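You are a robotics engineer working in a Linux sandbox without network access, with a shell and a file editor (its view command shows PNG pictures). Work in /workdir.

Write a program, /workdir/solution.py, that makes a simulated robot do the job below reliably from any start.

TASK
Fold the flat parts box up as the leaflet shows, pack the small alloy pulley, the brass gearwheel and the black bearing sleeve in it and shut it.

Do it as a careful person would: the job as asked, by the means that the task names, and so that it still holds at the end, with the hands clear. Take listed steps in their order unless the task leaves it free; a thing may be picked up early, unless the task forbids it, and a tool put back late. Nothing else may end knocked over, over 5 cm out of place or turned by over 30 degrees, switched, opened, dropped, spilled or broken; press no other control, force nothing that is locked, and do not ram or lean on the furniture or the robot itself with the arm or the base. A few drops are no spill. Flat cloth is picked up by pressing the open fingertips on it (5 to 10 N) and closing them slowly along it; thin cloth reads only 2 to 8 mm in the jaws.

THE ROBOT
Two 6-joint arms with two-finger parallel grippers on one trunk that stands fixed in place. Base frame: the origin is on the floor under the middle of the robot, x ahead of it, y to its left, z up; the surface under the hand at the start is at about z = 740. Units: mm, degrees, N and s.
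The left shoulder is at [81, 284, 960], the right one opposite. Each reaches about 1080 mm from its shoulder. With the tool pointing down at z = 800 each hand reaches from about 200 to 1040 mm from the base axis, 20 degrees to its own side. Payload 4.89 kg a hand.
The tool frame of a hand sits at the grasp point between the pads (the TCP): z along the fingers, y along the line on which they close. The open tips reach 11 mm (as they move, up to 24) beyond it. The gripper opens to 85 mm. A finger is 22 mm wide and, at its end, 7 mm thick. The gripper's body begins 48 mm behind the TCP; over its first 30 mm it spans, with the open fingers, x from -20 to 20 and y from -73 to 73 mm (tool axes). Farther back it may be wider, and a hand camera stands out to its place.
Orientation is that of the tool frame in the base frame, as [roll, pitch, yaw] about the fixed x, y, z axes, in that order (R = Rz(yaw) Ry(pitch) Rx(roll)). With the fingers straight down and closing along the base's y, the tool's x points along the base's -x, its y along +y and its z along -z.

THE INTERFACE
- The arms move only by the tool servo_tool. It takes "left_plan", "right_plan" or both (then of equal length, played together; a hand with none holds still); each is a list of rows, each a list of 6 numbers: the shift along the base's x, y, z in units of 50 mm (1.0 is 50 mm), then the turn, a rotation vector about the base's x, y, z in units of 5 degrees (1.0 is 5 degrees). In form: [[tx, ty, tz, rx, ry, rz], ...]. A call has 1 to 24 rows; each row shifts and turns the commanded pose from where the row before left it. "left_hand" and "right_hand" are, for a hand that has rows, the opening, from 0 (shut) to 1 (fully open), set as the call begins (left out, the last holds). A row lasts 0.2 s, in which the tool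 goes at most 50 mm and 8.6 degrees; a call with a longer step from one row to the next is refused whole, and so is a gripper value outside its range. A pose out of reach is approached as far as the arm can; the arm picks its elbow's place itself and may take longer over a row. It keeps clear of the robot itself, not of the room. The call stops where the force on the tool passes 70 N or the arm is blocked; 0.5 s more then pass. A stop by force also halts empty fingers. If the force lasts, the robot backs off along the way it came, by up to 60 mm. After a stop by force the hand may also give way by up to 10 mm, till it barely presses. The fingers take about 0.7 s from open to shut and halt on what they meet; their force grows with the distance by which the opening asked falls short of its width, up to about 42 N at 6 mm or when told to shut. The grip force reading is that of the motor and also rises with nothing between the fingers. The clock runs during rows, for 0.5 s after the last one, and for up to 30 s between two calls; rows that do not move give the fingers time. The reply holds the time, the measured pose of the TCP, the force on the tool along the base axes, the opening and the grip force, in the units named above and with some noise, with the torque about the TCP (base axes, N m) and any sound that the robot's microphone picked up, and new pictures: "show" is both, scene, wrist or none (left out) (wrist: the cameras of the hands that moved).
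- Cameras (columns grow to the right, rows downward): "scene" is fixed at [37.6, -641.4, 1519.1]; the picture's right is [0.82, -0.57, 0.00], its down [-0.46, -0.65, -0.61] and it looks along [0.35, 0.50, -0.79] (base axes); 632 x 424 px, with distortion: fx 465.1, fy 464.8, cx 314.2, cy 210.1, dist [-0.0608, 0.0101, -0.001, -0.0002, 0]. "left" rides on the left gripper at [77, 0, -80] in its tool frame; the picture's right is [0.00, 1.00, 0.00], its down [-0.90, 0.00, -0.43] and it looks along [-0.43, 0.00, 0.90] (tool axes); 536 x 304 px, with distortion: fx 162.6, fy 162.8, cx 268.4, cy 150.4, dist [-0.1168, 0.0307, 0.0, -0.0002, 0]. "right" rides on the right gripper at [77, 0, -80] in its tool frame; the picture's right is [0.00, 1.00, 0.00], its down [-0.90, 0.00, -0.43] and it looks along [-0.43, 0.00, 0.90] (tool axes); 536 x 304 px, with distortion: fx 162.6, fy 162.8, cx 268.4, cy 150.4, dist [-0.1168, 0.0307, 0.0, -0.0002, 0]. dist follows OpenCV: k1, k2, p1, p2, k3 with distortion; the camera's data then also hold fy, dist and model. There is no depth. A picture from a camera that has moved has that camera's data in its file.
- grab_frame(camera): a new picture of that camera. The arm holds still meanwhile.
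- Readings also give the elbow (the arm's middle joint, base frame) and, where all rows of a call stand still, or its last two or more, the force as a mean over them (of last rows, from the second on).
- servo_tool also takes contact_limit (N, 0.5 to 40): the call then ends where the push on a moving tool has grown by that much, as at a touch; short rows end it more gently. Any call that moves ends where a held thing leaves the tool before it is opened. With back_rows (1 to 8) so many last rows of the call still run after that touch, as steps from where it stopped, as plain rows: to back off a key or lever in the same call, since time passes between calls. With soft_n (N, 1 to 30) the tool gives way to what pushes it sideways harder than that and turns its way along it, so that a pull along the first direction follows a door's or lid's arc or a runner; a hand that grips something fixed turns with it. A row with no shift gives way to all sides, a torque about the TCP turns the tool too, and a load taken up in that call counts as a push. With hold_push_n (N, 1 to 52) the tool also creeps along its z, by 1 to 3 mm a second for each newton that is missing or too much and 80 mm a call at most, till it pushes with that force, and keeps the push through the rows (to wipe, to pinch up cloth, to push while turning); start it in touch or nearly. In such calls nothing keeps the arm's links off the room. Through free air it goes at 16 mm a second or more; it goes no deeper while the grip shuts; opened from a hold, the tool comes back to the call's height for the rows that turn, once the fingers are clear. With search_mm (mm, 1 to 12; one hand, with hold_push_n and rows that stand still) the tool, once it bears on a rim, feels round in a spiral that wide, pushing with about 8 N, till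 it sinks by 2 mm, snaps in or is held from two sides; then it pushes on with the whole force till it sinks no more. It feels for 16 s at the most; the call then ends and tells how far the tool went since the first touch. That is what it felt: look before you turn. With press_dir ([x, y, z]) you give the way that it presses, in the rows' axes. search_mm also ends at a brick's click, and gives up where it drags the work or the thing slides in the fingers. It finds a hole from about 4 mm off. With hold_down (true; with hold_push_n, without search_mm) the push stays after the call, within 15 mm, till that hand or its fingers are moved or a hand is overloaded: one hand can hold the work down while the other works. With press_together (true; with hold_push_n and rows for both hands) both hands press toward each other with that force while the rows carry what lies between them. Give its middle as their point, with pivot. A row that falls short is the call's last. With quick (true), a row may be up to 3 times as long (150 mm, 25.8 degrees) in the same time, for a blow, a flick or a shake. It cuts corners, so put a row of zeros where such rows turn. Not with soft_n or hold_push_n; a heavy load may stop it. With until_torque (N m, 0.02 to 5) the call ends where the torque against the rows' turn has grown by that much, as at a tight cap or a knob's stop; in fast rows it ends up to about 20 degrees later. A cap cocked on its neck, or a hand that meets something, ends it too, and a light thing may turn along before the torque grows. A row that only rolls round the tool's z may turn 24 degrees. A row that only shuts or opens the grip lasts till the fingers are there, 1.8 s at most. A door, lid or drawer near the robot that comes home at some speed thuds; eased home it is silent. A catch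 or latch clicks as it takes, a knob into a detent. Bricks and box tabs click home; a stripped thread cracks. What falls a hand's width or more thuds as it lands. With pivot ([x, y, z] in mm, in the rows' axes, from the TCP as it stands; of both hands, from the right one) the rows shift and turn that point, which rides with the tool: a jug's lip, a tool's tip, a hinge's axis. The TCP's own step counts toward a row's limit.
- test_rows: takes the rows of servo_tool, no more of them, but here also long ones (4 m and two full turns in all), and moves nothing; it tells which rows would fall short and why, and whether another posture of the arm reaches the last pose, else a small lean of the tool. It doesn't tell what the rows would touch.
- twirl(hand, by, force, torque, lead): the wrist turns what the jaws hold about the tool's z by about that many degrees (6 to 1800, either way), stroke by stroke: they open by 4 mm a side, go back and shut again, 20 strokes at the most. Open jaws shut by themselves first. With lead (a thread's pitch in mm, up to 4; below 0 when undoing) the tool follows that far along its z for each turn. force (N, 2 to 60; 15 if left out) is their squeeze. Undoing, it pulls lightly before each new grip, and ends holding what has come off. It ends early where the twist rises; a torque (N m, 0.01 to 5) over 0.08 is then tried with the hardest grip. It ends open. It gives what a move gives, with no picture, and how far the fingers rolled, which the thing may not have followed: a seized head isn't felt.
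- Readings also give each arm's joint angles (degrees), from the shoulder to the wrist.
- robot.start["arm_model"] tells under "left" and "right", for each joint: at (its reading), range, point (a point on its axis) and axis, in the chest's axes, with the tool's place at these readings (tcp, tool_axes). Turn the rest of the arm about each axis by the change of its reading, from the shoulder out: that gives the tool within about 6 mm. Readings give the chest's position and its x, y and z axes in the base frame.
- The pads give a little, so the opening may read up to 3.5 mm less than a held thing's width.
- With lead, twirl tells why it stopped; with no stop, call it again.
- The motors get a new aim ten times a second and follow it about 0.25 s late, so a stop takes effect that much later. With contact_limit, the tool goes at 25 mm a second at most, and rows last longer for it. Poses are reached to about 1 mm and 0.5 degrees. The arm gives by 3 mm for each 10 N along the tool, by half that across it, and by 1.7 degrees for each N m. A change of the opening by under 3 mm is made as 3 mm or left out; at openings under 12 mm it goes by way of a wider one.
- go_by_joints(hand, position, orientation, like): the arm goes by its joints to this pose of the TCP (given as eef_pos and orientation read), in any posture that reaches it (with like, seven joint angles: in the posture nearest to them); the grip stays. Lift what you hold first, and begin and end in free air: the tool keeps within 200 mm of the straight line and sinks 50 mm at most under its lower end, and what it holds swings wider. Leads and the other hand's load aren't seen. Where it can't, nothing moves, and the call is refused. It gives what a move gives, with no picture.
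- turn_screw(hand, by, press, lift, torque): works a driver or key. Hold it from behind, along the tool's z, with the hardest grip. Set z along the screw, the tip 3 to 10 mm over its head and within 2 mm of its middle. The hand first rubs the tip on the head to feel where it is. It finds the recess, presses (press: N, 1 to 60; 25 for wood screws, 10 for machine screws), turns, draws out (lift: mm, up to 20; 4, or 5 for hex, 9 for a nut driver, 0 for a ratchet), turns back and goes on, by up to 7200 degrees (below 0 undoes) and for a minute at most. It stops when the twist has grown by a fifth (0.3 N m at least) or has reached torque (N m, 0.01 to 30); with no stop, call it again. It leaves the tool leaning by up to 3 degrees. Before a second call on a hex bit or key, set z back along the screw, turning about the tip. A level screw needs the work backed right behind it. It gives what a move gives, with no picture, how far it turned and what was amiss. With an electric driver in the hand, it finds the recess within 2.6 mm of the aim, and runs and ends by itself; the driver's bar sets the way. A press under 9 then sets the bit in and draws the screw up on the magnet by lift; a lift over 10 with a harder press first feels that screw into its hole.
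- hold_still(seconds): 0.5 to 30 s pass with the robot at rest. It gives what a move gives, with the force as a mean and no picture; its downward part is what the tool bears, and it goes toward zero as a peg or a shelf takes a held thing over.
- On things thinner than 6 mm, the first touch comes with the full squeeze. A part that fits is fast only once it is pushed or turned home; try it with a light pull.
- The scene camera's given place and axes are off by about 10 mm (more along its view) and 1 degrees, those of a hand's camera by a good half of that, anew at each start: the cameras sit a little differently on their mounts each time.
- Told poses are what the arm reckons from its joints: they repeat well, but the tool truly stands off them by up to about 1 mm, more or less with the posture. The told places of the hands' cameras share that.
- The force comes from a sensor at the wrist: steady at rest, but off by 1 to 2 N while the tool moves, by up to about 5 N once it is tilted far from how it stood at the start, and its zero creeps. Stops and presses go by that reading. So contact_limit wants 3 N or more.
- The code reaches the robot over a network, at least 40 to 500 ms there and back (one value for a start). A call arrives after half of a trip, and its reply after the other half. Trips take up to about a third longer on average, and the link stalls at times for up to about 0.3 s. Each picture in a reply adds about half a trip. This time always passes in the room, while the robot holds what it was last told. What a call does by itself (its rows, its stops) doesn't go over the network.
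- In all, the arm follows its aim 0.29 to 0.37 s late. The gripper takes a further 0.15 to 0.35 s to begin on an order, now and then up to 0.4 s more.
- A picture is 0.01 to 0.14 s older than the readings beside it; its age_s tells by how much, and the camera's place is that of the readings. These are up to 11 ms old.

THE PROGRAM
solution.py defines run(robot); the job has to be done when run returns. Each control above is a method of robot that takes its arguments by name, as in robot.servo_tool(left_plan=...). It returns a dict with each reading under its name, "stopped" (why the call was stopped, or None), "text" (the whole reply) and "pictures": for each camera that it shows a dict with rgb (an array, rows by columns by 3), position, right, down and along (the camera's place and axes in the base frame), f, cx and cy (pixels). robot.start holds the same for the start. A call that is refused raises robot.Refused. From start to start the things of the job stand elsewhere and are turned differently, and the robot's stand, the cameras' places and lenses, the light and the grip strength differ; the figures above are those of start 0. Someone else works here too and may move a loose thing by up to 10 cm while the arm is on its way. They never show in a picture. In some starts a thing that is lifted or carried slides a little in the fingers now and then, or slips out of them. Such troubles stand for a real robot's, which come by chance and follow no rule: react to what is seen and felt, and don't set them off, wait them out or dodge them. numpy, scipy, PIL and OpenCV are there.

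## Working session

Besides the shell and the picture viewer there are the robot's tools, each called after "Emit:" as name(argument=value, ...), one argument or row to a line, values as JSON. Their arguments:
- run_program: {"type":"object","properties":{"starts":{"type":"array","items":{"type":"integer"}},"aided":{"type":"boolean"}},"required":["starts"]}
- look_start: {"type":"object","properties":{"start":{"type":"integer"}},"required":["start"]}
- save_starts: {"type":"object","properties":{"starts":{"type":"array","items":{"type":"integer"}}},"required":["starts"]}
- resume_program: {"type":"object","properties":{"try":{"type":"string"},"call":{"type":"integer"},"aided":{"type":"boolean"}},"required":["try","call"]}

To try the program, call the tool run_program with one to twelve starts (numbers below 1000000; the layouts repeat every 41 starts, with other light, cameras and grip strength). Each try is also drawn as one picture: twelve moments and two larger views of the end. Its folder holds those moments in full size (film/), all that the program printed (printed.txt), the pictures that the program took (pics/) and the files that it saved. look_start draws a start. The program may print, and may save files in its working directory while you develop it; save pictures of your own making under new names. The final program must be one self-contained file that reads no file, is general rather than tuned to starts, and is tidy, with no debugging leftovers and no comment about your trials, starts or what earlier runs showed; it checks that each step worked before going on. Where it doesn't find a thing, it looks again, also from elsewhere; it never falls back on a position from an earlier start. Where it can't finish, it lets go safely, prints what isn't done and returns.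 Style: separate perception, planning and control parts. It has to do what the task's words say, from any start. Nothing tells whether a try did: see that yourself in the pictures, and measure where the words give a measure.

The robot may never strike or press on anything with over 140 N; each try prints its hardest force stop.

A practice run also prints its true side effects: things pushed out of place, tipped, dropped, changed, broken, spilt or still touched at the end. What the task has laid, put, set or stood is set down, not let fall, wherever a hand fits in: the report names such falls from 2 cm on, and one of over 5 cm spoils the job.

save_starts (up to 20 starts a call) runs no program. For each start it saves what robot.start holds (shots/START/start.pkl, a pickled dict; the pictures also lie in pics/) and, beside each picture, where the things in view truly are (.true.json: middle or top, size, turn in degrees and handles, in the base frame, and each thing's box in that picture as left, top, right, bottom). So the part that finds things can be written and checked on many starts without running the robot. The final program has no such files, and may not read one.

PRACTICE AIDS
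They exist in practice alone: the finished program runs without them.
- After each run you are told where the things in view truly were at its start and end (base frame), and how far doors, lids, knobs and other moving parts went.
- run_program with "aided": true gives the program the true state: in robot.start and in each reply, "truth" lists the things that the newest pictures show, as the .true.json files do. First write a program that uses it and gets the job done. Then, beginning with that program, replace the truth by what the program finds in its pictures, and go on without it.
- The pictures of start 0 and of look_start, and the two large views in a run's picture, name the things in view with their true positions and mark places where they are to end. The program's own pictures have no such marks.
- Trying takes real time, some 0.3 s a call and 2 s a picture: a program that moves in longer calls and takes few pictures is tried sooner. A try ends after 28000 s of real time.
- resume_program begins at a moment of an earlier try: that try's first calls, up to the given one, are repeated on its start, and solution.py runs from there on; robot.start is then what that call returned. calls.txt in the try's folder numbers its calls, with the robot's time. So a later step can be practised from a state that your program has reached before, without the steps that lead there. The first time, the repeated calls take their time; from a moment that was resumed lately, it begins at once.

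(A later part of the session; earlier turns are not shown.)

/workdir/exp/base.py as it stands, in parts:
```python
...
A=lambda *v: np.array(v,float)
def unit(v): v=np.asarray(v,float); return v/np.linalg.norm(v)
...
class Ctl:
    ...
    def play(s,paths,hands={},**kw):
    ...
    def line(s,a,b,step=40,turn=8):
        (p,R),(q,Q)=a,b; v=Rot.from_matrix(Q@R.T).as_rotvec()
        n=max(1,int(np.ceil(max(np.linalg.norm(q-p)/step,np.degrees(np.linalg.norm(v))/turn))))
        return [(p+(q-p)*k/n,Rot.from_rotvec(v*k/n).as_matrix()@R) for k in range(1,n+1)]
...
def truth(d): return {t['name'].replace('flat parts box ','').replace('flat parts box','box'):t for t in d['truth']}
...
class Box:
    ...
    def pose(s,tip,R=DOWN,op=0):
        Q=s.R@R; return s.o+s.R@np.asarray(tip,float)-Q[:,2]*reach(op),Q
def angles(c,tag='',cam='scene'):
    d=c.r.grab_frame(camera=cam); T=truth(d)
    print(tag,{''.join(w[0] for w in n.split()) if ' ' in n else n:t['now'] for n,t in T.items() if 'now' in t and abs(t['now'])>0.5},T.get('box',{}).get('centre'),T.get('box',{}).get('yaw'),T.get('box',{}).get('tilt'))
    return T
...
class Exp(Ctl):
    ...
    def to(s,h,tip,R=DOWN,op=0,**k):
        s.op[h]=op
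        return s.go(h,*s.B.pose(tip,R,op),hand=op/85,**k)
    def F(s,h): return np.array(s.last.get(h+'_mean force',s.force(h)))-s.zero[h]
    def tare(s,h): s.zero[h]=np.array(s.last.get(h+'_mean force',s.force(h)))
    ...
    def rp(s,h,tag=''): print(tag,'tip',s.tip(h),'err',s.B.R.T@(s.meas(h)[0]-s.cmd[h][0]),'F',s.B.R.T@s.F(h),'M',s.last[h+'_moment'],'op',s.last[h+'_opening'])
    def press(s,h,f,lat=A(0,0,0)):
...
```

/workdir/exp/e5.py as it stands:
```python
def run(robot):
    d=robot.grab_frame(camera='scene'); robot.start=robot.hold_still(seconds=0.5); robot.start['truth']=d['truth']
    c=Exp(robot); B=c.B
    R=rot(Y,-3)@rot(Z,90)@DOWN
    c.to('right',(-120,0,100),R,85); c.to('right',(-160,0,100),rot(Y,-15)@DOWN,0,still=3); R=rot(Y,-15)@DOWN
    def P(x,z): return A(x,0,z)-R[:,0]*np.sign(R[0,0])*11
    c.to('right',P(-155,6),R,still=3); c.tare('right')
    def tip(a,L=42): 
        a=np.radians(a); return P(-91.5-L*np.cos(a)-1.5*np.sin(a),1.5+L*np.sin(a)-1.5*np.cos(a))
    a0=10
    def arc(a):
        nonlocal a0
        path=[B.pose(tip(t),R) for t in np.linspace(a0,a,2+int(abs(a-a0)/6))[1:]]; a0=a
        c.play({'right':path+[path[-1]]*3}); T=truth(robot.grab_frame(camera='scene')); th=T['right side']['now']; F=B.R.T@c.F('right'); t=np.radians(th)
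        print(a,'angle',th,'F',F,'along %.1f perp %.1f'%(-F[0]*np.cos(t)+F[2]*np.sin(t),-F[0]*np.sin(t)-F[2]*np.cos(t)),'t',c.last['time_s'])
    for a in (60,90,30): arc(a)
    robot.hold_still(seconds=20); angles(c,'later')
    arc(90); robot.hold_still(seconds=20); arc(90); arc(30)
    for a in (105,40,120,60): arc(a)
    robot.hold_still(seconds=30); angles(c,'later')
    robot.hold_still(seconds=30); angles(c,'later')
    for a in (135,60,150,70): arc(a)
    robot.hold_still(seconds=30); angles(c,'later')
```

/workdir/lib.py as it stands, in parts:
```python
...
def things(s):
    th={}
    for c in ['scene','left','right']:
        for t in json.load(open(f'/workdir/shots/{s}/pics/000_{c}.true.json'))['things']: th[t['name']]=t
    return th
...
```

Emit:
resume_program(
  try="010_start2",
  call=45,
  aided=true,
)

```text
start 2: the program ran to its end; ended at 265 s after 42 calls; force stops 0; side effects: parts box is still touched; picture: runs/012_start2/film.png
truly, at the start (base frame, mm): flat parts box middle [472.0, -100.0, 741.0], turned -166.0 degrees; small alloy pulley middle [338.0, 254.0, 748.0], turned -161.0 degrees; flat parts box inside top [473.0, -102.0, 743.0], turned -166.0 degrees; brass gearwheel middle [675.0, 173.0, 748.0], turned 120.0 degrees; black bearing sleeve middle [505.0, 265.0, 748.0], turned -24.0 degrees; leaflet middle [822.0, -156.0, 873.0], turned -96.0 degrees; flat parts box left back ear middle [613.0, -182.0, 741.0], turned to 0.0 degrees (shut 90.0, open 0.0); flat parts box left side middle [587.0, -73.0, 741.0], turned to 0.0 degrees (shut 90.0, open 0.0); flat parts box left lid wing middle [629.0, -293.0, 741.0], turned to 0.0 degrees (shut 90.0, open 0.0); flat parts box back wall middle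 [499.0, -210.0, 741.0], turned to -0.0 degrees (shut 90.0, open 0.0); flat parts box left front ear middle [561.0, 37.0, 741.0], turned to -0.0 degrees (shut 90.0, open 0.0); flat parts box lid middle [524.0, -315.0, 741.0], turned to 0.0 degrees (shut 90.0, open 0.0); flat parts box inner wall middle [432.0, 68.0, 741.0], turned to -0.0 degrees (shut 90.0, open 0.0); flat parts box front wall middle [446.0, 10.0, 741.0], turned to -0.0 degrees (shut 90.0, open 0.0); flat parts box wall top middle [439.0, 39.0, 741.0], turned to -0.0 degrees (shut 90.0, open 0.0); flat parts box right back ear middle [384.0, -237.0, 741.0], turned to 0.0 degrees (shut 90.0, open 0.0)
truly, at the end (base frame, mm): flat parts box middle [472.0, -101.0, 741.0], turned -166.0 degrees; small alloy pulley middle [338.0, 254.0, 748.0], turned -161.0 degrees; flat parts box inside top [472.0, -103.0, 743.0], turned -166.0 degrees; brass gearwheel middle [675.0, 173.0, 748.0], turned 120.0 degrees; black bearing sleeve middle [505.0, 265.0, 748.0], turned -24.0 degrees; flat parts box right side middle [378.0, -124.0, 768.0], turned to 80.1 degrees (shut 90.0, open 0.0); flat parts box left side middle [586.0, -73.0, 742.0], turned to 0.3 degrees (shut 90.0, open 0.0); flat parts box right front ear middle [348.0, -15.0, 767.0], turned to -8.3 degrees (shut 90.0, open 0.0); flat parts box right back ear middle [401.0, -234.0, 767.0], turned to -8.2 degrees (shut 90.0, open 0.0); flat parts box front wall middle [445.0, 9.0, 742.0], turned to 0.1 degrees (shut 90.0, open 0.0); flat parts box back wall middle [498.0, -211.0, 741.0], turned to 0.1 degrees (shut 90.0, open 0.0); flat parts box left front ear middle [560.0, 36.0, 742.0], turned to 0.0 degrees (shut 90.0, open 0.0); flat parts box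 left back ear middle [613.0, -183.0, 742.0], turned to 0.2 degrees (shut 90.0, open 0.0); flat parts box wall top middle [438.0, 38.0, 742.0], turned to -0.0 degrees (shut 90.0, open 0.0); flat parts box inner wall middle [431.0, 67.0, 742.0], turned to -0.0 degrees (shut 90.0, open 0.0); flat parts box lid middle [523.0, -316.0, 742.0], turned to -0.1 degrees (shut 90.0, open 0.0)
truly, parts that move: flat parts box left back ear turns from 90 (shut) to 0 (open) degrees: 0 at the start, 0 to 0.2 on the way, 0.2 at the end; flat parts box left side turns from 90 (shut) to 0 (open) degrees: 0 at the start, 0 to 0.3 on the way, 0.3 at the end; flat parts box left lid wing turns from 90 (shut) to 0 (open) degrees: 0 at the start, 0 to 0 on the way, 0 at the end; flat parts box back wall turns from 90 (shut) to 0 (open) degrees: -0 at the start, -0 to 0.1 on the way, 0.1 at the end; flat parts box left front ear turns from 90 (shut) to 0 (open) degrees: -0 at the start, -0 to -0 on the way, 0 at the end; flat parts box lid turns from 90 (shut) to 0 (open) degrees: 0 at the start, -0.1 to 0 on the way, -0.1 at the end; flat parts box inner wall turns from 90 (shut) to 0 (open) degrees: -0 at the start, -0 to -0 on the way, -0 at the end; flat parts box front wall turns from 90 (shut) to 0 (open) degrees: -0 at the start, -0 to 0.1 on the way, 0.1 at the end
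60 angle 62.7 F [-2.8  0.2 -2.7] along -1.1 perp 3.7 t 80.9
90 angle 88.3 F [-4.4 -1.5 -1.4] along -1.3 perp 4.4 t 83.7
30 angle 44.9 F [-0.6 -0.6  0.3] along 0.6 perp 0.2 t 87.5
later {'rs': 44.9} [472.0, -100.0, 741.0] -166.0 0
90 angle 89.4 F [-4.  -0.6 -1.9] along -1.8 perp 4.0 t 112.2
90 angle 89.7 F [-3.6 -0.7 -1.8] along -1.8 perp 3.6 t 134.6
30 angle 51.9 F [-0.1 -0.4 -0.2] along -0.1 perp 0.2 t 138.5
105 angle 104.2 F [-3.9 -0.6 -0.5] along -1.5 perp 3.7 t 142.7
40 angle 56.6 F [ 0.1 -0.7 -0.2] along -0.2 perp 0.0 t 146.5
120 angle 118.7 F [-3.5  0.1  0.6] along -1.2 perp 3.4 t 150.9
60 angle 63.8 F [-0.2 -0.9  0. ] along 0.1 perp 0.1 t 154.7
later {'rs': 63.7} [472.0, -101.0, 741.0] -166.0 0
later {'rs': 63.7} [472.0, -101.0, 741.0] -166.0 0
135 angle 133.9 F [-3.1 -0.5  1.9] along -0.7 perp 3.6 t 220.7
60 angle 72.3 F [-0.1 -0.6 -0.6] along -0.6 perp 0.3 t 224.9
150 angle 145.3 F [-10.5  -0.1   9.1] along -3.4 perp 13.5 t 229.7
70 angle 80.1 F [-0.5 -0.9 -0.6] along -0.5 perp 0.6 t 234.1
later {'rs': 80.1, 'rfe': -8.3, 'rbe': -8.2} [472.0, -101.0, 741.0] -166.0 0
```

```bash
cd /workdir; python3 - <<'E'
s=open('exp/e5.py').read()
i=s.index("    for a in (60,90,30)")
s=s[:i]+"""    for k in range(4): arc(130); arc(50)
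    for t in (5,15,30,60,120):
        arc(130)
        for k in range(int(np.ceil(t/30))): robot.hold_still(seconds=min(t,30))
        print('held',t); arc(50)
    robot.hold_still(seconds=30); angles(c,'later')
    robot.hold_still(seconds=30); angles(c,'later')
    arc(90); arc(100); arc(110); arc(50)
"""
s=s.replace("""print(a,'angle',th,'F',F,'along %.1f perp %.1f'%(-F[0]*np.cos(t)+F[2]*np.sin(t),-F[0]*np.sin(t)-F[2]*np.cos(t)),'t',c.last['time_s'])""","""print(a,'angle',th,'perp %.1f'%(-F[0]*np.sin(t)-F[2]*np.cos(t)),'t',c.last['time_s'],T.get('right back ear',{}).get('now'))""")
open('exp/e5.py','w').write(s)
E
cat exp/base.py exp/e5.py > solution.py
```

```text
(no output)
```

Emit:
resume_program(
  try="010_start2",
  call=45,
  aided=true,
)

```text
start 2: the program ran to its end; ended at 468 s after 62 calls; force stops 0; side effects: parts box is still touched; picture: runs/013_start2/film.png
truly, at the start (base frame, mm): flat parts box middle [472.0, -100.0, 741.0], turned -166.0 degrees; small alloy pulley middle [338.0, 254.0, 748.0], turned -161.0 degrees; flat parts box inside top [473.0, -102.0, 743.0], turned -166.0 degrees; brass gearwheel middle [675.0, 173.0, 748.0], turned 120.0 degrees; black bearing sleeve middle [505.0, 265.0, 748.0], turned -24.0 degrees; leaflet middle [822.0, -156.0, 873.0], turned -96.0 degrees; flat parts box left back ear middle [613.0, -182.0, 741.0], turned to 0.0 degrees (shut 90.0, open 0.0); flat parts box left side middle [587.0, -73.0, 741.0], turned to 0.0 degrees (shut 90.0, open 0.0); flat parts box left lid wing middle [629.0, -293.0, 741.0], turned to 0.0 degrees (shut 90.0, open 0.0); flat parts box back wall middle [499.0, -210.0, 741.0], turned to -0.0 degrees (shut 90.0, open 0.0); flat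 parts box left front ear middle [561.0, 37.0, 741.0], turned to -0.0 degrees (shut 90.0, open 0.0); flat parts box lid middle [524.0, -315.0, 741.0], turned to 0.0 degrees (shut 90.0, open 0.0); flat parts box inner wall middle [432.0, 68.0, 741.0], turned to -0.0 degrees (shut 90.0, open 0.0); flat parts box front wall middle [446.0, 10.0, 741.0], turned to -0.0 degrees (shut 90.0, open 0.0); flat parts box wall top middle [439.0, 39.0, 741.0], turned to -0.0 degrees (shut 90.0, open 0.0); flat parts box right back ear middle [384.0, -237.0, 741.0], turned to 0.0 degrees (shut 90.0, open 0.0)
truly, at the end (base frame, mm): flat parts box middle [472.0, -102.0, 741.0], turned -167.0 degrees; small alloy pulley middle [338.0, 254.0, 748.0], turned -161.0 degrees; flat parts box inside top [472.0, -103.0, 743.0], turned -167.0 degrees; brass gearwheel middle [675.0, 173.0, 748.0], turned 120.0 degrees; black bearing sleeve middle [505.0, 265.0, 748.0], turned -24.0 degrees; flat parts box right side middle [377.0, -124.0, 768.0], turned to 77.5 degrees (shut 90.0, open 0.0); flat parts box left side middle [587.0, -74.0, 742.0], turned to 0.4 degrees (shut 90.0, open 0.0); flat parts box right front ear middle [351.0, -15.0, 767.0], turned to 0.0 degrees (shut 90.0, open 0.0); flat parts box right back ear middle [403.0, -234.0, 767.0], turned to 0.0 degrees (shut 90.0, open 0.0); flat parts box front wall middle [445.0, 8.0, 742.0], turned to 0.1 degrees (shut 90.0, open 0.0); flat parts box back wall middle [498.0, -212.0, 741.0], turned to 0.1 degrees (shut 90.0, open 0.0); flat parts box left front ear middle [560.0, 35.0, 742.0], turned to 0.1 degrees (shut 90.0, open 0.0); flat parts box left back ear middle [613.0, -184.0, 742.0], turned to 0.3 degrees (shut 90.0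, open 0.0); flat parts box wall top middle [439.0, 37.0, 742.0], turned to -0.0 degrees (shut 90.0, open 0.0); flat parts box inner wall middle [432.0, 66.0, 742.0], turned to -0.0 degrees (shut 90.0, open 0.0); flat parts box lid middle [523.0, -317.0, 742.0], turned to -0.1 degrees (shut 90.0, open 0.0)
truly, parts that move: flat parts box left back ear turns from 90 (shut) to 0 (open) degrees: 0 at the start, 0 to 0.3 on the way, 0.3 at the end; flat parts box left side turns from 90 (shut) to 0 (open) degrees: 0 at the start, 0 to 0.4 on the way, 0.4 at the end; flat parts box left lid wing turns from 90 (shut) to 0 (open) degrees: 0 at the start, 0 to 0 on the way, 0 at the end; flat parts box back wall turns from 90 (shut) to 0 (open) degrees: -0 at the start, -0 to 0.1 on the way, 0.1 at the end; flat parts box left front ear turns from 90 (shut) to 0 (open) degrees: -0 at the start, -0 to 0.1 on the way, 0.1 at the end; flat parts box lid turns from 90 (shut) to 0 (open) degrees: 0 at the start, -0.1 to 0 on the way, -0.1 at the end; flat parts box inner wall turns from 90 (shut) to 0 (open) degrees: -0 at the start, -0 to -0 on the way, -0 at the end; flat parts box front wall turns from 90 (shut) to 0 (open) degrees: -0 at the start, -0 to 0.1 on the way, 0.1 at the end
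130 angle 129.3 perp 3.8 t 83.3 0.0
50 angle 68.0 perp 0.6 t 87.7 0.0
130 angle 129.4 perp 3.9 t 92.2 0.0
50 angle 72.0 perp -0.0 t 96.6 0.0
130 angle 129.3 perp 3.5 t 101.0 0.0
50 angle 74.1 perp 0.3 t 105.4 0.0
130 angle 130.0 perp 2.8 t 109.8 0.0
50 angle 75.3 perp 0.1 t 114.2 0.0
130 angle 129.8 perp 3.9 t 118.7 0.0
held 5
50 angle 76.8 perp -0.2 t 128.8 0.0
130 angle 130.0 perp 2.8 t 133.2 0.0
held 15
50 angle 77.2 perp 0.3 t 153.2 0.0
130 angle 129.8 perp 2.8 t 157.7 0.0
held 30
50 angle 77.2 perp 0.1 t 192.7 0.0
130 angle 130.5 perp 2.7 t 197.1 0.0
held 60
50 angle 77.5 perp -0.0 t 262.8 0.0
130 angle 129.9 perp 2.4 t 267.2 0.0
held 120
50 angle 77.5 perp 0.3 t 394.2 0.0
later {'rs': 77.5} [472.0, -102.0, 741.0] -167.0 0
later {'rs': 77.5} [472.0, -102.0, 741.0] -167.0 0
90 angle 91.7 perp 1.2 t 459.8 0.0
100 angle 101.7 perp 2.0 t 461.8 0.0
110 angle 111.4 perp 2.0 t 463.9 0.0
50 angle 77.5 perp -0.4 t 467.7 0.0
```

```bash
cd /workdir
python3 -c "
from lib import *
np.set_printoptions(precision=0,suppress=True,linewidth=200)
for s in range(41):
    th=things(s); b=th['flat parts box']; a=np.radians(b['yaw']-180)
    R=np.array([[np.cos(a),np.sin(a)],[-np.sin(a),np.cos(a)]]); o=np.array(b['centre'][:2])
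    L=''
    if 'leaflet' in th:
        l=th['leaflet']; t=np.radians(l['yaw']); ex=np.array([np.cos(t),np.sin(t)]); ey=np.array([-np.sin(t),np.cos(t)]); c=np.array(l['centre'][:2])-ey*96.5
        L=np.r_[R@(c-ex*210-o),R@(c+ex*210-o)]
    print(s,round((np.degrees(a)+180)%360-180),'leaf',L,'parts',np.concatenate([R@(th[n]['centre'][:2]-o) for n in ['small alloy pulley','brass gearwheel','black bearing sleeve']]),'dL',round(np.linalg.norm(o-[60,420])),'dR',round(np.linalg.norm(o-[60,-420])))
"
```

```text
0 -36 leaf [ 32. 358. 248.  -2.] parts [-232.  294.  -81.  303. -360.  237.] dL 656 dR 510
1 -1 leaf [ 236.  316.  287. -101.] parts [139. 307.  34. 312. 121. 389.] dL 731 dR 425
2 14 leaf [ 307.   91.  164. -303.] parts [-44. 376. 263. 216. 120. 346.] dL 663 dR 522
3 -3 leaf  parts [203. 240. -83. 250.   3. 324.] dL 677 dR 413
4 -5 leaf [ 211.  205.  312. -202.] parts [-89. 427. -70. 261.  34. 323.] dL 631 dR 469
5 -23 leaf [ 123.  223.  260. -174.] parts [-210.  247.   26.  332. -280.  301.] dL 631 dR 547
6 -31 leaf [ 33. 374. 203.  -9.] parts [ -51.  255. -116.  321. -257.  272.] dL 837 dR 538
7 -32 leaf [ 80. 301. 377.   4.] parts [-191.  190. -113.  215.   46.  249.] dL 687 dR 532
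8 12 leaf [ 224.  217.  151. -197.] parts [191. 303.  81. 265. -49. 296.] dL 687 dR 502
9 22 leaf [ 274.  -21.   70. -388.] parts [101. 332.  40. 268. 238. 173.] dL 567 dR 513
10 -11 leaf [ 229.  296.  316. -114.] parts [ 187.  191.   25.  245. -166.  237.] dL 581 dR 552
11 9 leaf [ 393.  223.  284. -182.] parts [-23. 296.  94. 284. 198. 303.] dL 742 dR 390
12 -6 leaf [ 290.  287.  334. -131.] parts [-33. 289. 180. 361.  53. 282.] dL 538 dR 517
13 -4 leaf [ 247.  308.  320. -106.] parts [ 121.  320.  174.  229. -140.  284.] dL 702 dR 457
14 -6 leaf [ 209.  262.  289. -150.] parts [ 54. 330. -91. 413. -76. 282.] dL 724 dR 429
15 -24 leaf  parts [-102.  281.   91.  301.   46.  372.] dL 681 dR 504
16 -20 leaf [144. 344. 288. -50.] parts [-210.  243.  -28.  265.  140.  184.] dL 687 dR 489
17 -1 leaf [ 292.  170.  191. -238.] parts [ 239.  249.   49.  316. -144.  214.] dL 675 dR 475
18 26 leaf [ 344.   93.  134. -271.] parts [120. 406. 266. 224.   1. 372.] dL 712 dR 404
19 1 leaf [ 162.   95.  206. -323.] parts [ -37.  382. -137.  370.  149.  198.] dL 736 dR 453
20 10 leaf [ 238.   71.  180. -345.] parts [-23. 227.  80. 293. 200. 293.] dL 697 dR 433
21 -31 leaf [ 27. 368. 250.  12.] parts [-250.  279. -118.  439.  -48.  321.] dL 781 dR 439
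22 -15 leaf [209. 379. 289. -33.] parts [-76. 280. -51. 453. -14. 380.] dL 785 dR 465
23 -1 leaf [ 164.  242.  308. -153.] parts [-117.  390.  -18.  302.  -33.  408.] dL 585 dR 540
24 -35 leaf [ 39. 379. 249.  16.] parts [ -88.  267. -146.  199. -226.  296.] dL 718 dR 442
25 -22 leaf [ 168.  257.  312. -138.] parts [-128.  203.  119.  213.   36.  299.] dL 632 dR 514
26 37 leaf  parts [160. 297. 259. 279. 226. 102.] dL 715 dR 566
27 -31 leaf [ 129.  203.  399. -119.] parts [-181.  251. -165.  131.   26.  246.] dL 564 dR 563
28 -9 leaf [ 210.  193.  158. -224.] parts [-144.  302. -196.  205.   42.  337.] dL 656 dR 571
29 18 leaf [ 390.  119.  143. -221.] parts [119. 282. 206. 438. 327. 432.] dL 740 dR 421
30 -30 leaf [  77.  218.  318. -127.] parts [-255.   98. -241.  262.  -57.  278.] dL 737 dR 488
31 -11 leaf [ 160.  220.  297. -177.] parts [-143.  284.  105.  227.   38.  413.] dL 738 dR 496
32 -3 leaf [ 216.  211.  289. -202.] parts [-48. 258. 119. 391.  67. 286.] dL 670 dR 383
33 5 leaf [ 164.   51.  171. -369.] parts [-124.  270.   59.  235.  -19.  366.] dL 656 dR 534
34 9 leaf [ 226.  151.  153. -262.] parts [-157.  190.  -42.  316.   91.  262.] dL 725 dR 523
35 3 leaf [ 263.  195.  241. -225.] parts [265. 316.  97. 305.   1. 259.] dL 615 dR 455
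36 9 leaf [ 295.  190.  222. -224.] parts [ 52. 415.  43. 340. 165. 272.] dL 606 dR 525
37 13 leaf [ 182.   39.  138. -379.] parts [-113.  265.  -24.  285.   73.  313.] dL 732 dR 535
38 -10 leaf [ 306.  248.  262. -169.] parts [142. 376. -91. 308.   6. 285.] dL 730 dR 359
39 7 leaf [ 296.   59.  138. -330.] parts [-23. 225. 250. 134.  76. 264.] dL 660 dR 440
40 -32 leaf [ 64. 396. 261.  26.] parts [-177.  217. -316.  249.  -86.  238.] dL 782 dR 512
```

```bash
cd /workdir; cat >> exp/base.py <<'E'
def orient(z,x):
    z=unit(z); x=unit(np.asarray(x,float)-z*np.dot(x,z)); return np.column_stack([x,np.cross(z,x),z])
S=lambda a: np.sin(np.radians(a)); C=lambda a: np.cos(np.radians(a))
def allang(c,tag=''):
    T={}
    for cam in ('scene',): T.update(truth(c.r.grab_frame(camera=cam)))
    print('>>',tag,{''.join(w[0] for w in n.split()) if ' ' in n else n:t['now'] for n,t in sorted(T.items()) if 'now' in t and abs(t['now'])>0.9},T.get('box',{}).get('centre'),T.get('box',{}).get('yaw'),T.get('box',{}).get('tilt'),'t',c.last['time_s'])
    return T
class Exp2(Exp):
    def path(s,h,tips,R,op,still=0,**k):
        P=[]; cur=s.cmd[h]
        for i,t in enumerate(tips):
            q=s.B.pose(t,R[i] if isinstance(R,list) else R,op); P+=s.line(cur,q); cur=q
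        return s.play({h:P+[P[-1]]*still},{h:op/85},**k)
    def edge_set(s,h,O,e,L,cam,N,top,op=85):
        R=orient(-Z*C(3)-e*S(3),cam); y=R[:,1]*np.sign(-R[:,1]@e)
        P=lambda r,z: O+e*r+Z*z+y*op/2
        s.to(h,P(L+8,70),R,op); s.to(h,P(L+8,6),R,op,still=3); s.tare(h)
        s.to(h,P(L+8,-4),R,op,step=1.5,contact_limit=3); z0=(s.tip(h)-y*op/2)[2]+0.3
        s.to(h,P(L+8,z0),R,op); s.to(h,P(L-8,z0),R,op,step=1.5,contact_limit=4); r0=(s.tip(h)-y*op/2-O)@e
        r=r0-N/2.4; s.to(h,P(r,z0),R,op,step=2,still=3); print('z0 %.1f r0 %.1f'%(z0,r0),'F',s.B.R.T@s.F(h))
        s.path(h,[P(r*C(a),z0+r*S(a)) for a in np.linspace(0,top,14)[1:]],R,op,still=10); print('top F',s.B.R.T@s.F(h))
        return R,P
E
cat > exp/e6.py <<'E'
def run(robot):
    c=Exp2(robot); B=c.B
    H=orient((0,S(35),-C(35)),-Y)
    c.to('right',(0,-40,150),H); c.to('right',(0,-40,15),H,still=3); c.press('right',45)
    h='left'
    for sx in (-1,1):
        e=X*sx; O=A(91.5*sx,45,0)
        c.to(h,(100*sx,60,150),orient(-Z,Y),85)
        R,P=c.edge_set(h,O,e,53.5,Y,16,50); allang(c,'stage1')
        c.path(h,[P(62,40),P(62,3)],R,85); allang(c,'released')
        tips=[P(52*C(a)+1.5*S(a),max(3,1.5+53.5*S(a)-16)) for a in np.arange(20,91,7)]+[P(38*C(a)+1.5*S(a),1.5+38*S(a)-1.5*C(a)) for a in np.linspace(95,140,7)]
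        c.path(h,tips,R,85,still=3); c.rp(h,'over'); robot.hold_still(seconds=6); allang(c,'over')
        c.path(h,tips[::-1][:10]+[P(35,40),P(35,90)],R,85); allang(c,'side')
    c.rp('right')
    R=orient(-Z,Y)
    for sx in (-1,1):
        # ear angle a: direction d, outer normal m
        def tip(a,r=40,z=14):
            d=A(-sx*S(a),C(a),0); m=A(sx*C(a),sx*sx*S(a),0)
            return A(91.5*sx,83,z)+d*r+m*(1.5+11*abs(m[1])+7*abs(m[0]))
        c.to(h,tip(0,z=90)+X*sx*22,R,0,still=3); c.to(h,tip(0)+X*sx*22,R,0,still=3); c.tare(h)
        for a0,a1 in ((0,45),(45,90),(90,120),(120,150)):
            c.path(h,[tip(a) for a in np.linspace(a0,a1,7)],R,0,still=3); c.rp(h,a1); allang(c,'ear')
        robot.hold_still(seconds=6)
        c.path(h,[tip(a) for a in np.linspace(150,60,10)]+[tip(60,z=90)],R,0); allang(c,'ear free')
E
cat exp/base.py exp/e6.py > solution.py
```

```text
(no output)
```

Emit:
run_program(
  starts=[2],
  aided=true,
)

```text
start 2: the program ran to its end; ended at 148 s after 69 calls; force stops 0; side effects: parts box is still touched; picture: runs/014_start2/film.png
truly, at the start (base frame, mm): flat parts box middle [472.0, -100.0, 741.0], turned -166.0 degrees; small alloy pulley middle [338.0, 254.0, 748.0], turned -161.0 degrees; flat parts box inside top [473.0, -102.0, 743.0], turned -166.0 degrees; brass gearwheel middle [675.0, 173.0, 748.0], turned 120.0 degrees; black bearing sleeve middle [505.0, 265.0, 748.0], turned -24.0 degrees; leaflet middle [822.0, -156.0, 873.0], turned -96.0 degrees; flat parts box left back ear middle [613.0, -182.0, 741.0], turned to 0.0 degrees (shut 90.0, open 0.0); flat parts box left side middle [587.0, -73.0, 741.0], turned to 0.0 degrees (shut 90.0, open 0.0); flat parts box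 left lid wing middle [629.0, -293.0, 741.0], turned to 0.0 degrees (shut 90.0, open 0.0); flat parts box back wall middle [499.0, -210.0, 741.0], turned to -0.0 degrees (shut 90.0, open 0.0); flat parts box left front ear middle [561.0, 37.0, 741.0], turned to -0.0 degrees (shut 90.0, open 0.0); flat parts box lid middle [524.0, -315.0, 741.0], turned to 0.0 degrees (shut 90.0, open 0.0); flat parts box inner wall middle [432.0, 68.0, 741.0], turned to -0.0 degrees (shut 90.0, open 0.0); flat parts box front wall middle [446.0, 10.0, 741.0], turned to -0.0 degrees (shut 90.0, open 0.0); flat parts box wall top middle [439.0, 39.0, 741.0], turned to -0.0 degrees (shut 90.0, open 0.0); flat parts box right back ear middle [384.0, -237.0, 741.0], turned to 0.0 degrees (shut 90.0, open 0.0)
truly, at the end (base frame, mm): flat parts box middle [484.0, -101.0, 741.0], turned -169.0 degrees; small alloy pulley middle [338.0, 254.0, 748.0], turned -161.0 degrees; flat parts box inside top [484.0, -102.0, 743.0], turned -169.0 degrees; brass gearwheel middle [675.0, 173.0, 748.0], turned 120.0 degrees; black bearing sleeve middle [505.0, 265.0, 748.0], turned -24.0 degrees; flat parts box back wall middle [506.0, -212.0, 741.0], turned to 0.0 degrees (shut 90.0, open 0.0); flat parts box front wall middle [461.0, 10.0, 741.0], turned to -0.0 degrees (shut 90.0, open 0.0); flat parts box right side middle [368.0, -124.0, 742.0], turned to 0.2 degrees (shut 90.0, open 0.0); flat parts box wall top middle [455.0, 40.0, 741.0], turned to -0.0 degrees (shut 90.0, open 0.0); flat parts box right back ear middle [390.0, -235.0, 742.0], turned to 0.1 degrees (shut 90.0, open 0.0); flat parts box left front ear middle [577.0, 33.0, 742.0], turned to 0.0 degrees (shut 90.0, open 0.0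); flat parts box inner wall middle [449.0, 68.0, 741.0], turned to 0.0 degrees (shut 90.0, open 0.0); flat parts box left side middle [600.0, -77.0, 741.0], turned to 0.0 degrees (shut 90.0, open 0.0); flat parts box left back ear middle [622.0, -188.0, 742.0], turned to 0.1 degrees (shut 90.0, open 0.0); flat parts box lid middle [528.0, -318.0, 741.0], turned to -0.0 degrees (shut 90.0, open 0.0); flat parts box right front ear middle [346.0, -14.0, 742.0], turned to -0.0 degrees (shut 90.0, open 0.0)
truly, parts that move: flat parts box left back ear turns from 90 (shut) to 0 (open) degrees: 0 at the start, 0 to 0.1 on the way, 0.1 at the end; flat parts box left side turns from 90 (shut) to 0 (open) degrees: 0 at the start, 0 to 0.1 on the way, 0 at the end; flat parts box left lid wing turns from 90 (shut) to 0 (open) degrees: 0 at the start, 0 to 0 on the way, 0 at the end; flat parts box back wall turns from 90 (shut) to 0 (open) degrees: -0 at the start, -0 to 0.2 on the way, 0 at the end; flat parts box left front ear turns from 90 (shut) to 0 (open) degrees: -0 at the start, -0 to -0 on the way, 0 at the end; flat parts box lid turns from 90 (shut) to 0 (open) degrees: 0 at the start, -0.1 to 0 on the way, -0 at the end; flat parts box inner wall turns from 90 (shut) to 0 (open) degrees: -0 at the start, -0 to -0 on the way, 0 at the end; flat parts box front wall turns from 90 (shut) to 0 (open) degrees: -0 at the start, -0 to -0 on the way, -0 at the end
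press tip [  0.1 -39.7   8.6] err [ 3.4 -2.  15.1] F [ 0.  -1.5 43.2] M [0.02, -0.09, -0.02] op 0.0
z0 -0.3 r0 47.0 F [-2.3  0.3  3.2]
top F [-0.2  0.5 -0.1]
>> stage1 {} [484.0, -101.0, 741.0] -169.0 0 t 42.6
>> released {} [484.0, -101.0, 741.0] -169.0 0 t 44.0
over tip [-22.1  44.8  29.1] err [-1.2 -0.2 -0.3] F [-0.4  0.2  0.2] M [0.03, -0.06, 0.01] op 85.2
>> over {} [484.0, -101.0, 741.0] -169.0 0 t 49.2
>> side {} [484.0, -101.0, 741.0] -169.0 0 t 59.5
z0 3.0 r0 45.7 F [0.1 0.  0.1]
top F [ 0.3 -0.1 -0.5]
>> stage1 {} [484.0, -101.0, 741.0] -169.0 0 t 78.2
>> released {} [484.0, -101.0, 741.0] -169.0 0 t 79.6
over tip [21.1 45.7 29. ] err [ 0.2  0.7 -0.4] F [ 0.2  0.  -0.1] M [0.03, 0.02, 0.01] op 85.2
>> over {} [484.0, -101.0, 741.0] -169.0 0 t 84.8
>> side {} [484.0, -101.0, 741.0] -169.0 0 t 95.1
 tip [  0.9 -40.5   9.5] err [ 4.3 -2.7 16. ] F [-0.1  0.6  0.6] M [-0.25, -0.19, -0.05] op 0.0
45 tip [-73.  121.3  13.6] err [ 0.3 -0.1 -0.4] F [-0.6  0.6  0.5] M [-0.02, -0.07, -0.01] op 0.0
>> ear {} [484.0, -101.0, 741.0] -169.0 0 t 102.5
90 tip [-50.9  95.6  13.6] err [ 0.7  0.  -0.4] F [-0.1  0.4  0.4] M [-0.01, -0.01, 0.0] op 0.0
>> ear {} [484.0, -101.0, 741.0] -169.0 0 t 105.5
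120 tip [-49.6  75.3  13.7] err [ 0.1 -0.3 -0.3] F [-0.4  0.5  0.2] M [-0.09, -0.05, -0.01] op 0.0
>> ear {} [484.0, -101.0, 741.0] -169.0 0 t 108.5
150 tip [-60.2  55.6  14.1] err [0.  0.6 0.1] F [-0.2  0.7  0.3] M [-0.06, -0.01, 0.01] op 0.0
>> ear {} [484.0, -101.0, 741.0] -169.0 0 t 111.5
>> ear free {} [484.0, -101.0, 741.0] -169.0 0 t 121.6
45 tip [ 73.8 121.4  13.8] err [ 0.6 -0.  -0.2] F [0.1 0.2 0.1] M [0.0, 0.03, 0.0] op 0.0
>> ear {} [484.0, -101.0, 741.0] -169.0 0 t 128.8
90 tip [51.6 95.8 13.9] err [ 0.2  0.2 -0.1] F [-0.2  0.4  0.2] M [-0.03, 0.01, 0.0] op 0.0
>> ear {} [484.0, -101.0, 741.0] -169.0 0 t 131.8
120 tip [49.9 76.1 13.9] err [ 0.4  0.4 -0.1] F [-0.1  0.5  0.1] M [-0.05, -0.05, 0.0] op 0.0
>> ear {} [484.0, -101.0, 741.0] -169.0 0 t 134.8
150 tip [60.9 55.2 14.2] err [0.8 0.2 0.2] F [-0.1  0.2  0.1] M [-0.02, -0.05, -0.01] op 0.0
>> ear {} [484.0, -101.0, 741.0] -169.0 0 t 137.9
>> ear free {} [484.0, -101.0, 741.0] -169.0 0 t 147.9
```

```bash
cd /workdir; python3 - <<'E'
s=open('exp/base.py').read()
s=s.replace("s.to(h,P(L+8,-4),R,op,step=1.5,contact_limit=3); z0=(s.tip(h)-y*op/2)[2]+0.3","s.to(h,P(L+8,-2.5),R,op,step=2,still=3); z0=(s.tip(h)-y*op/2)[2]+0.3; print('table',s.F(h))")
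s=s.replace("s.to(h,P(L-8,z0),R,op,step=1.5,contact_limit=4); r0","s.to(h,P(L-5,z0),R,op,step=2,still=3); r0")
open('exp/base.py','w').write(s)
E
cat exp/base.py exp/e6.py > solution.py
```

```text
(no output)
```

Emit:
run_program(
  starts=[2],
  aided=true,
)

```text
start 2: the program ran to its end; ended at 147 s after 69 calls; force stops 0; side effects: parts box is still touched; picture: runs/015_start2/film.png
truly, at the start (base frame, mm): flat parts box middle [472.0, -100.0, 741.0], turned -166.0 degrees; small alloy pulley middle [338.0, 254.0, 748.0], turned -161.0 degrees; flat parts box inside top [473.0, -102.0, 743.0], turned -166.0 degrees; brass gearwheel middle [675.0, 173.0, 748.0], turned 120.0 degrees; black bearing sleeve middle [505.0, 265.0, 748.0], turned -24.0 degrees; leaflet middle [822.0, -156.0, 873.0], turned -96.0 degrees; flat parts box left back ear middle [613.0, -182.0, 741.0], turned to 0.0 degrees (shut 90.0, open 0.0); flat parts box left side middle [587.0, -73.0, 741.0], turned to 0.0 degrees (shut 90.0, open 0.0); flat parts box left lid wing middle [629.0, -293.0, 741.0], turned to 0.0 degrees (shut 90.0, open 0.0); flat parts box back wall middle [499.0, -210.0, 741.0], turned to -0.0 degrees (shut 90.0, open 0.0); flat parts box left front ear middle [561.0, 37.0, 741.0], turned to -0.0 degrees (shut 90.0, open 0.0); flat parts box lid middle [524.0, -315.0, 741.0], turned to 0.0 degrees (shut 90.0, open 0.0); flat parts box inner wall middle [432.0, 68.0, 741.0], turned to -0.0 degrees (shut 90.0, open 0.0); flat parts box front wall middle [446.0, 10.0, 741.0], turned to -0.0 degrees (shut 90.0, open 0.0); flat parts box wall top middle [439.0, 39.0, 741.0], turned to -0.0 degrees (shut 90.0, open 0.0); flat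 parts box right back ear middle [384.0, -237.0, 741.0], turned to 0.0 degrees (shut 90.0, open 0.0)
truly, at the end (base frame, mm): flat parts box middle [473.0, -100.0, 741.0], turned -167.0 degrees; small alloy pulley middle [338.0, 254.0, 748.0], turned -161.0 degrees; flat parts box inside top [473.0, -102.0, 743.0], turned -167.0 degrees; brass gearwheel middle [675.0, 173.0, 748.0], turned 120.0 degrees; black bearing sleeve middle [505.0, 265.0, 748.0], turned -24.0 degrees; flat parts box back wall middle [498.0, -211.0, 741.0], turned to 0.3 degrees (shut 90.0, open 0.0); flat parts box right side middle [377.0, -122.0, 767.0], turned to 74.0 degrees (shut 90.0, open 0.0); flat parts box right back ear middle [402.0, -232.0, 767.0], turned to -0.1 degrees (shut 90.0, open 0.0); flat parts box left front ear middle [563.0, 36.0, 742.0], turned to -0.0 degrees (shut 90.0, open 0.0); flat parts box front wall middle [448.0, 10.0, 742.0], turned to -0.0 degrees (shut 90.0, open 0.0); flat parts box left side middle [588.0, -74.0, 742.0], turned to 0.2 degrees (shut 90.0, open 0.0); flat parts box wall top middle [441.0, 39.0, 742.0], turned to -0.0 degrees (shut 90.0, open 0.0); flat parts box left back ear middle [613.0, -184.0, 742.0], turned to 0.2 degrees (shut 90.0, open 0.0); flat parts box inner wall middle [435.0, 68.0, 742.0], turned to -0.0 degrees (shut 90.0, open 0.0); flat parts box right front ear middle [385.0, -34.0, 775.0], turned to 87.3 degrees (shut 90.0, open 0.0); flat parts box lid middle [522.0, -316.0, 742.0], turned to -0.3 degrees (shut 90.0, open 0.0)
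truly, parts that move: flat parts box left back ear turns from 90 (shut) to 0 (open) degrees: 0 at the start, 0 to 0.2 on the way, 0.2 at the end; flat parts box left side turns from 90 (shut) to 0 (open) degrees: 0 at the start, 0 to 0.2 on the way, 0.2 at the end; flat parts box left lid wing turns from 90 (shut) to 0 (open) degrees: 0 at the start, 0 to 0 on the way, 0 at the end; flat parts box back wall turns from 90 (shut) to 0 (open) degrees: -0 at the start, -0 to 0.3 on the way, 0.3 at the end; flat parts box left front ear turns from 90 (shut) to 0 (open) degrees: -0 at the start, -0 to -0 on the way, -0 at the end; flat parts box lid turns from 90 (shut) to 0 (open) degrees: 0 at the start, -0.3 to 0 on the way, -0.3 at the end; flat parts box inner wall turns from 90 (shut) to 0 (open) degrees: -0 at the start, -0 to -0 on the way, -0 at the end; flat parts box front wall turns from 90 (shut) to 0 (open) degrees: -0 at the start, -0 to -0 on the way, -0 at the end
-1.6 15.3] F [ 1.9  0.1 42.6] M [0.12, -0.14, -0.03] op 0.0
table [-1.3  2.1  3.9]
z0 -0.0 r0 52.0 F [-16.7   1.9   0.6]
top F [-12.8   5.    7.3]
>> stage1 {'rs': 46.3} [474.0, -100.0, 741.0] -167.0 0 t 41.1
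>> released {'rs': 21.1} [474.0, -100.0, 741.0] -167.0 0 t 42.5
over tip [-20.9  44.3  32.8] err [ 0.1 -0.6  3.4] F [-1.6  0.3  4.6] M [-0.03, 0.13, -0.01] op 85.2
>> over {'rs': 132.0} [474.0, -100.0, 741.0] -167.0 0 t 47.7
>> side {'rs': 77.4} [474.0, -100.0, 741.0] -167.0 0 t 58.0
table [ 0.6 -0.   2.3]
z0 -0.1 r0 50.4 F [1.5 1.  2.8]
top F [-0.1  0.6 -0.1]
>> stage1 {'rs': 77.4} [474.0, -100.0, 741.0] -167.0 0 t 77.0
>> released {'rs': 77.4} [474.0, -100.0, 741.0] -167.0 0 t 78.5
over tip [22.1 45.1 30.9] err [1.2 0.1 1.5] F [-0.1  0.6  0. ] M [-0.07, 0.02, 0.0] op 85.2
>> over {'rs': 77.4} [473.0, -100.0, 741.0] -167.0 0 t 83.8
>> side {'rs': 77.4} [473.0, -100.0, 741.0] -167.0 0 t 94.0
 tip [  0.7 -40.    8.5] err [ 3.9 -2.1 15.2] F [ 3.1 -0.2 42.1] M [0.07, -0.18, -0.04] op 0.0
45 tip [-72.1 121.3  15.8] err [1.2 0.  1.8] F [-1.6  0.9 -0.1] M [-0.09, -0.1, 0.0] op 0.0
>> ear {'rfe': 45.1, 'rs': 91.6} [473.0, -100.0, 741.0] -167.0 0 t 101.4
90 tip [-50.4  95.7  15.2] err [1.1 0.1 1.2] F [-0.7  1.3  0.3] M [-0.03, 0.0, -0.01] op 0.0
>> ear {'rfe': 90.7, 'rs': 87.7} [473.0, -100.0, 741.0] -167.0 0 t 104.5
120 tip [-48.   75.2  15.5] err [ 1.6 -0.4  1.5] F [-0.3  1.2  0.4] M [-0.08, -0.04, -0.01] op 0.0
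>> ear {'rfe': 119.3, 'rs': 84.6} [473.0, -100.0, 741.0] -167.0 0 t 107.5
150 tip [-59.   54.4  15.8] err [ 1.2 -0.5  1.8] F [0.  0.9 0.1] M [0.01, 0.03, -0.01] op 0.0
>> ear {'rfe': 147.9, 'rs': 74.5} [473.0, -100.0, 741.0] -167.0 0 t 110.5
>> ear free {'rfe': 87.3, 'rs': 74.0} [473.0, -100.0, 741.0] -167.0 0 t 120.5
45 tip [ 74.7 121.4  15.6] err [1.5 0.1 1.6] F [ 0.2  0.3 -0. ] M [0.0, 0.05, -0.01] op 0.0
>> ear {'rfe': 87.3, 'rs': 74.0} [473.0, -100.0, 741.0] -167.0 0 t 127.8
90 tip [52.8 95.1 15.2] err [ 1.3 -0.4  1.2] F [-0.1  0.6  0. ] M [-0.03, -0.02, -0.01] op 0.0
>> ear {'rfe': 87.3, 'rs': 74.0} [473.0, -100.0, 741.0] -167.0 0 t 130.8
120 tip [51.5 75.7 15.6] err [1.9 0.1 1.6] F [-0.1  0.6 -0.1] M [-0.1, -0.01, -0.02] op 0.0
>> ear {'rfe': 87.3, 'rs': 74.0} [473.0, -100.0, 741.0] -167.0 0 t 133.8
150 tip [61.4 54.4 15.2] err [ 1.2 -0.5  1.2] F [-0.2  0.7 -0.1] M [-0.07, -0.05, -0.01] op 0.0
>> ear {'rfe': 87.3, 'rs': 74.0} [473.0, -100.0, 741.0] -167.0 0 t 136.8
>> ear free {'rfe': 87.3, 'rs': 74.0} [473.0, -100.0, 741.0] -167.0 0 t 146.9
```

```bash
cd /workdir; cat > exp/e7.py <<'E'
def run(robot):
    c=Exp2(robot); B=c.B
    orig=robot.servo_tool
    def spy(**a):
        r=orig(**a); h='left'
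        if 'left_plan' in a:
            spy.p=spy.p+np.array(a['left_plan'])[:,:3].sum(0)*50
            print(len(a['left_plan']),'err',B.R.T@(np.array(r['left_eef_pos'])-spy.p),'F',B.R.T@np.array(r['left_ft_force']),[l for l in r['text'].split('\n') if not l.startswith(('time_s','left_','right_','chest'))])
        return r
    spy.p=c.cmd['left'][0].copy()
    class W: pass
    w=W(); w.servo_tool=spy; w.grab_frame=robot.grab_frame; c.r=w
    H=orient((0,S(35),-C(35)),-Y)
    c.to('right',(0,-40,150),H); c.to('right',(0,-40,15),H,still=3); c.press('right',45)
    h='left'
    for sx in (-1,):
        e=X*sx; O=A(91.5*sx,45,0)
        c.to(h,(100*sx,60,150),orient(-Z,Y),85)
        R,P=c.edge_set(h,O,e,53.5,Y,16,50)
        c.path(h,[P(62,40)],R,85,still=3); c.path(h,[P(62,3)],R,85,still=3)
        tips=[P(52*C(a)+1.5*S(a),max(3,1.5+53.5*S(a)-16)) for a in np.arange(20,91,7)]+[P(38*C(a)+1.5*S(a),1.5+38*S(a)-1.5*C(a)) for a in np.linspace(95,140,7)]
        c.path(h,tips,R,85,still=3); r=robot.hold_still(seconds=6); print(r['text'])
        c.path(h,tips[::-1][:10]+[P(35,40),P(35,90)],R,85,still=3)
        c.path(h,[P(35,90)],R,85,still=3)
E
cat exp/base.py exp/e7.py > solution.py
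```

```text
(no output)
```

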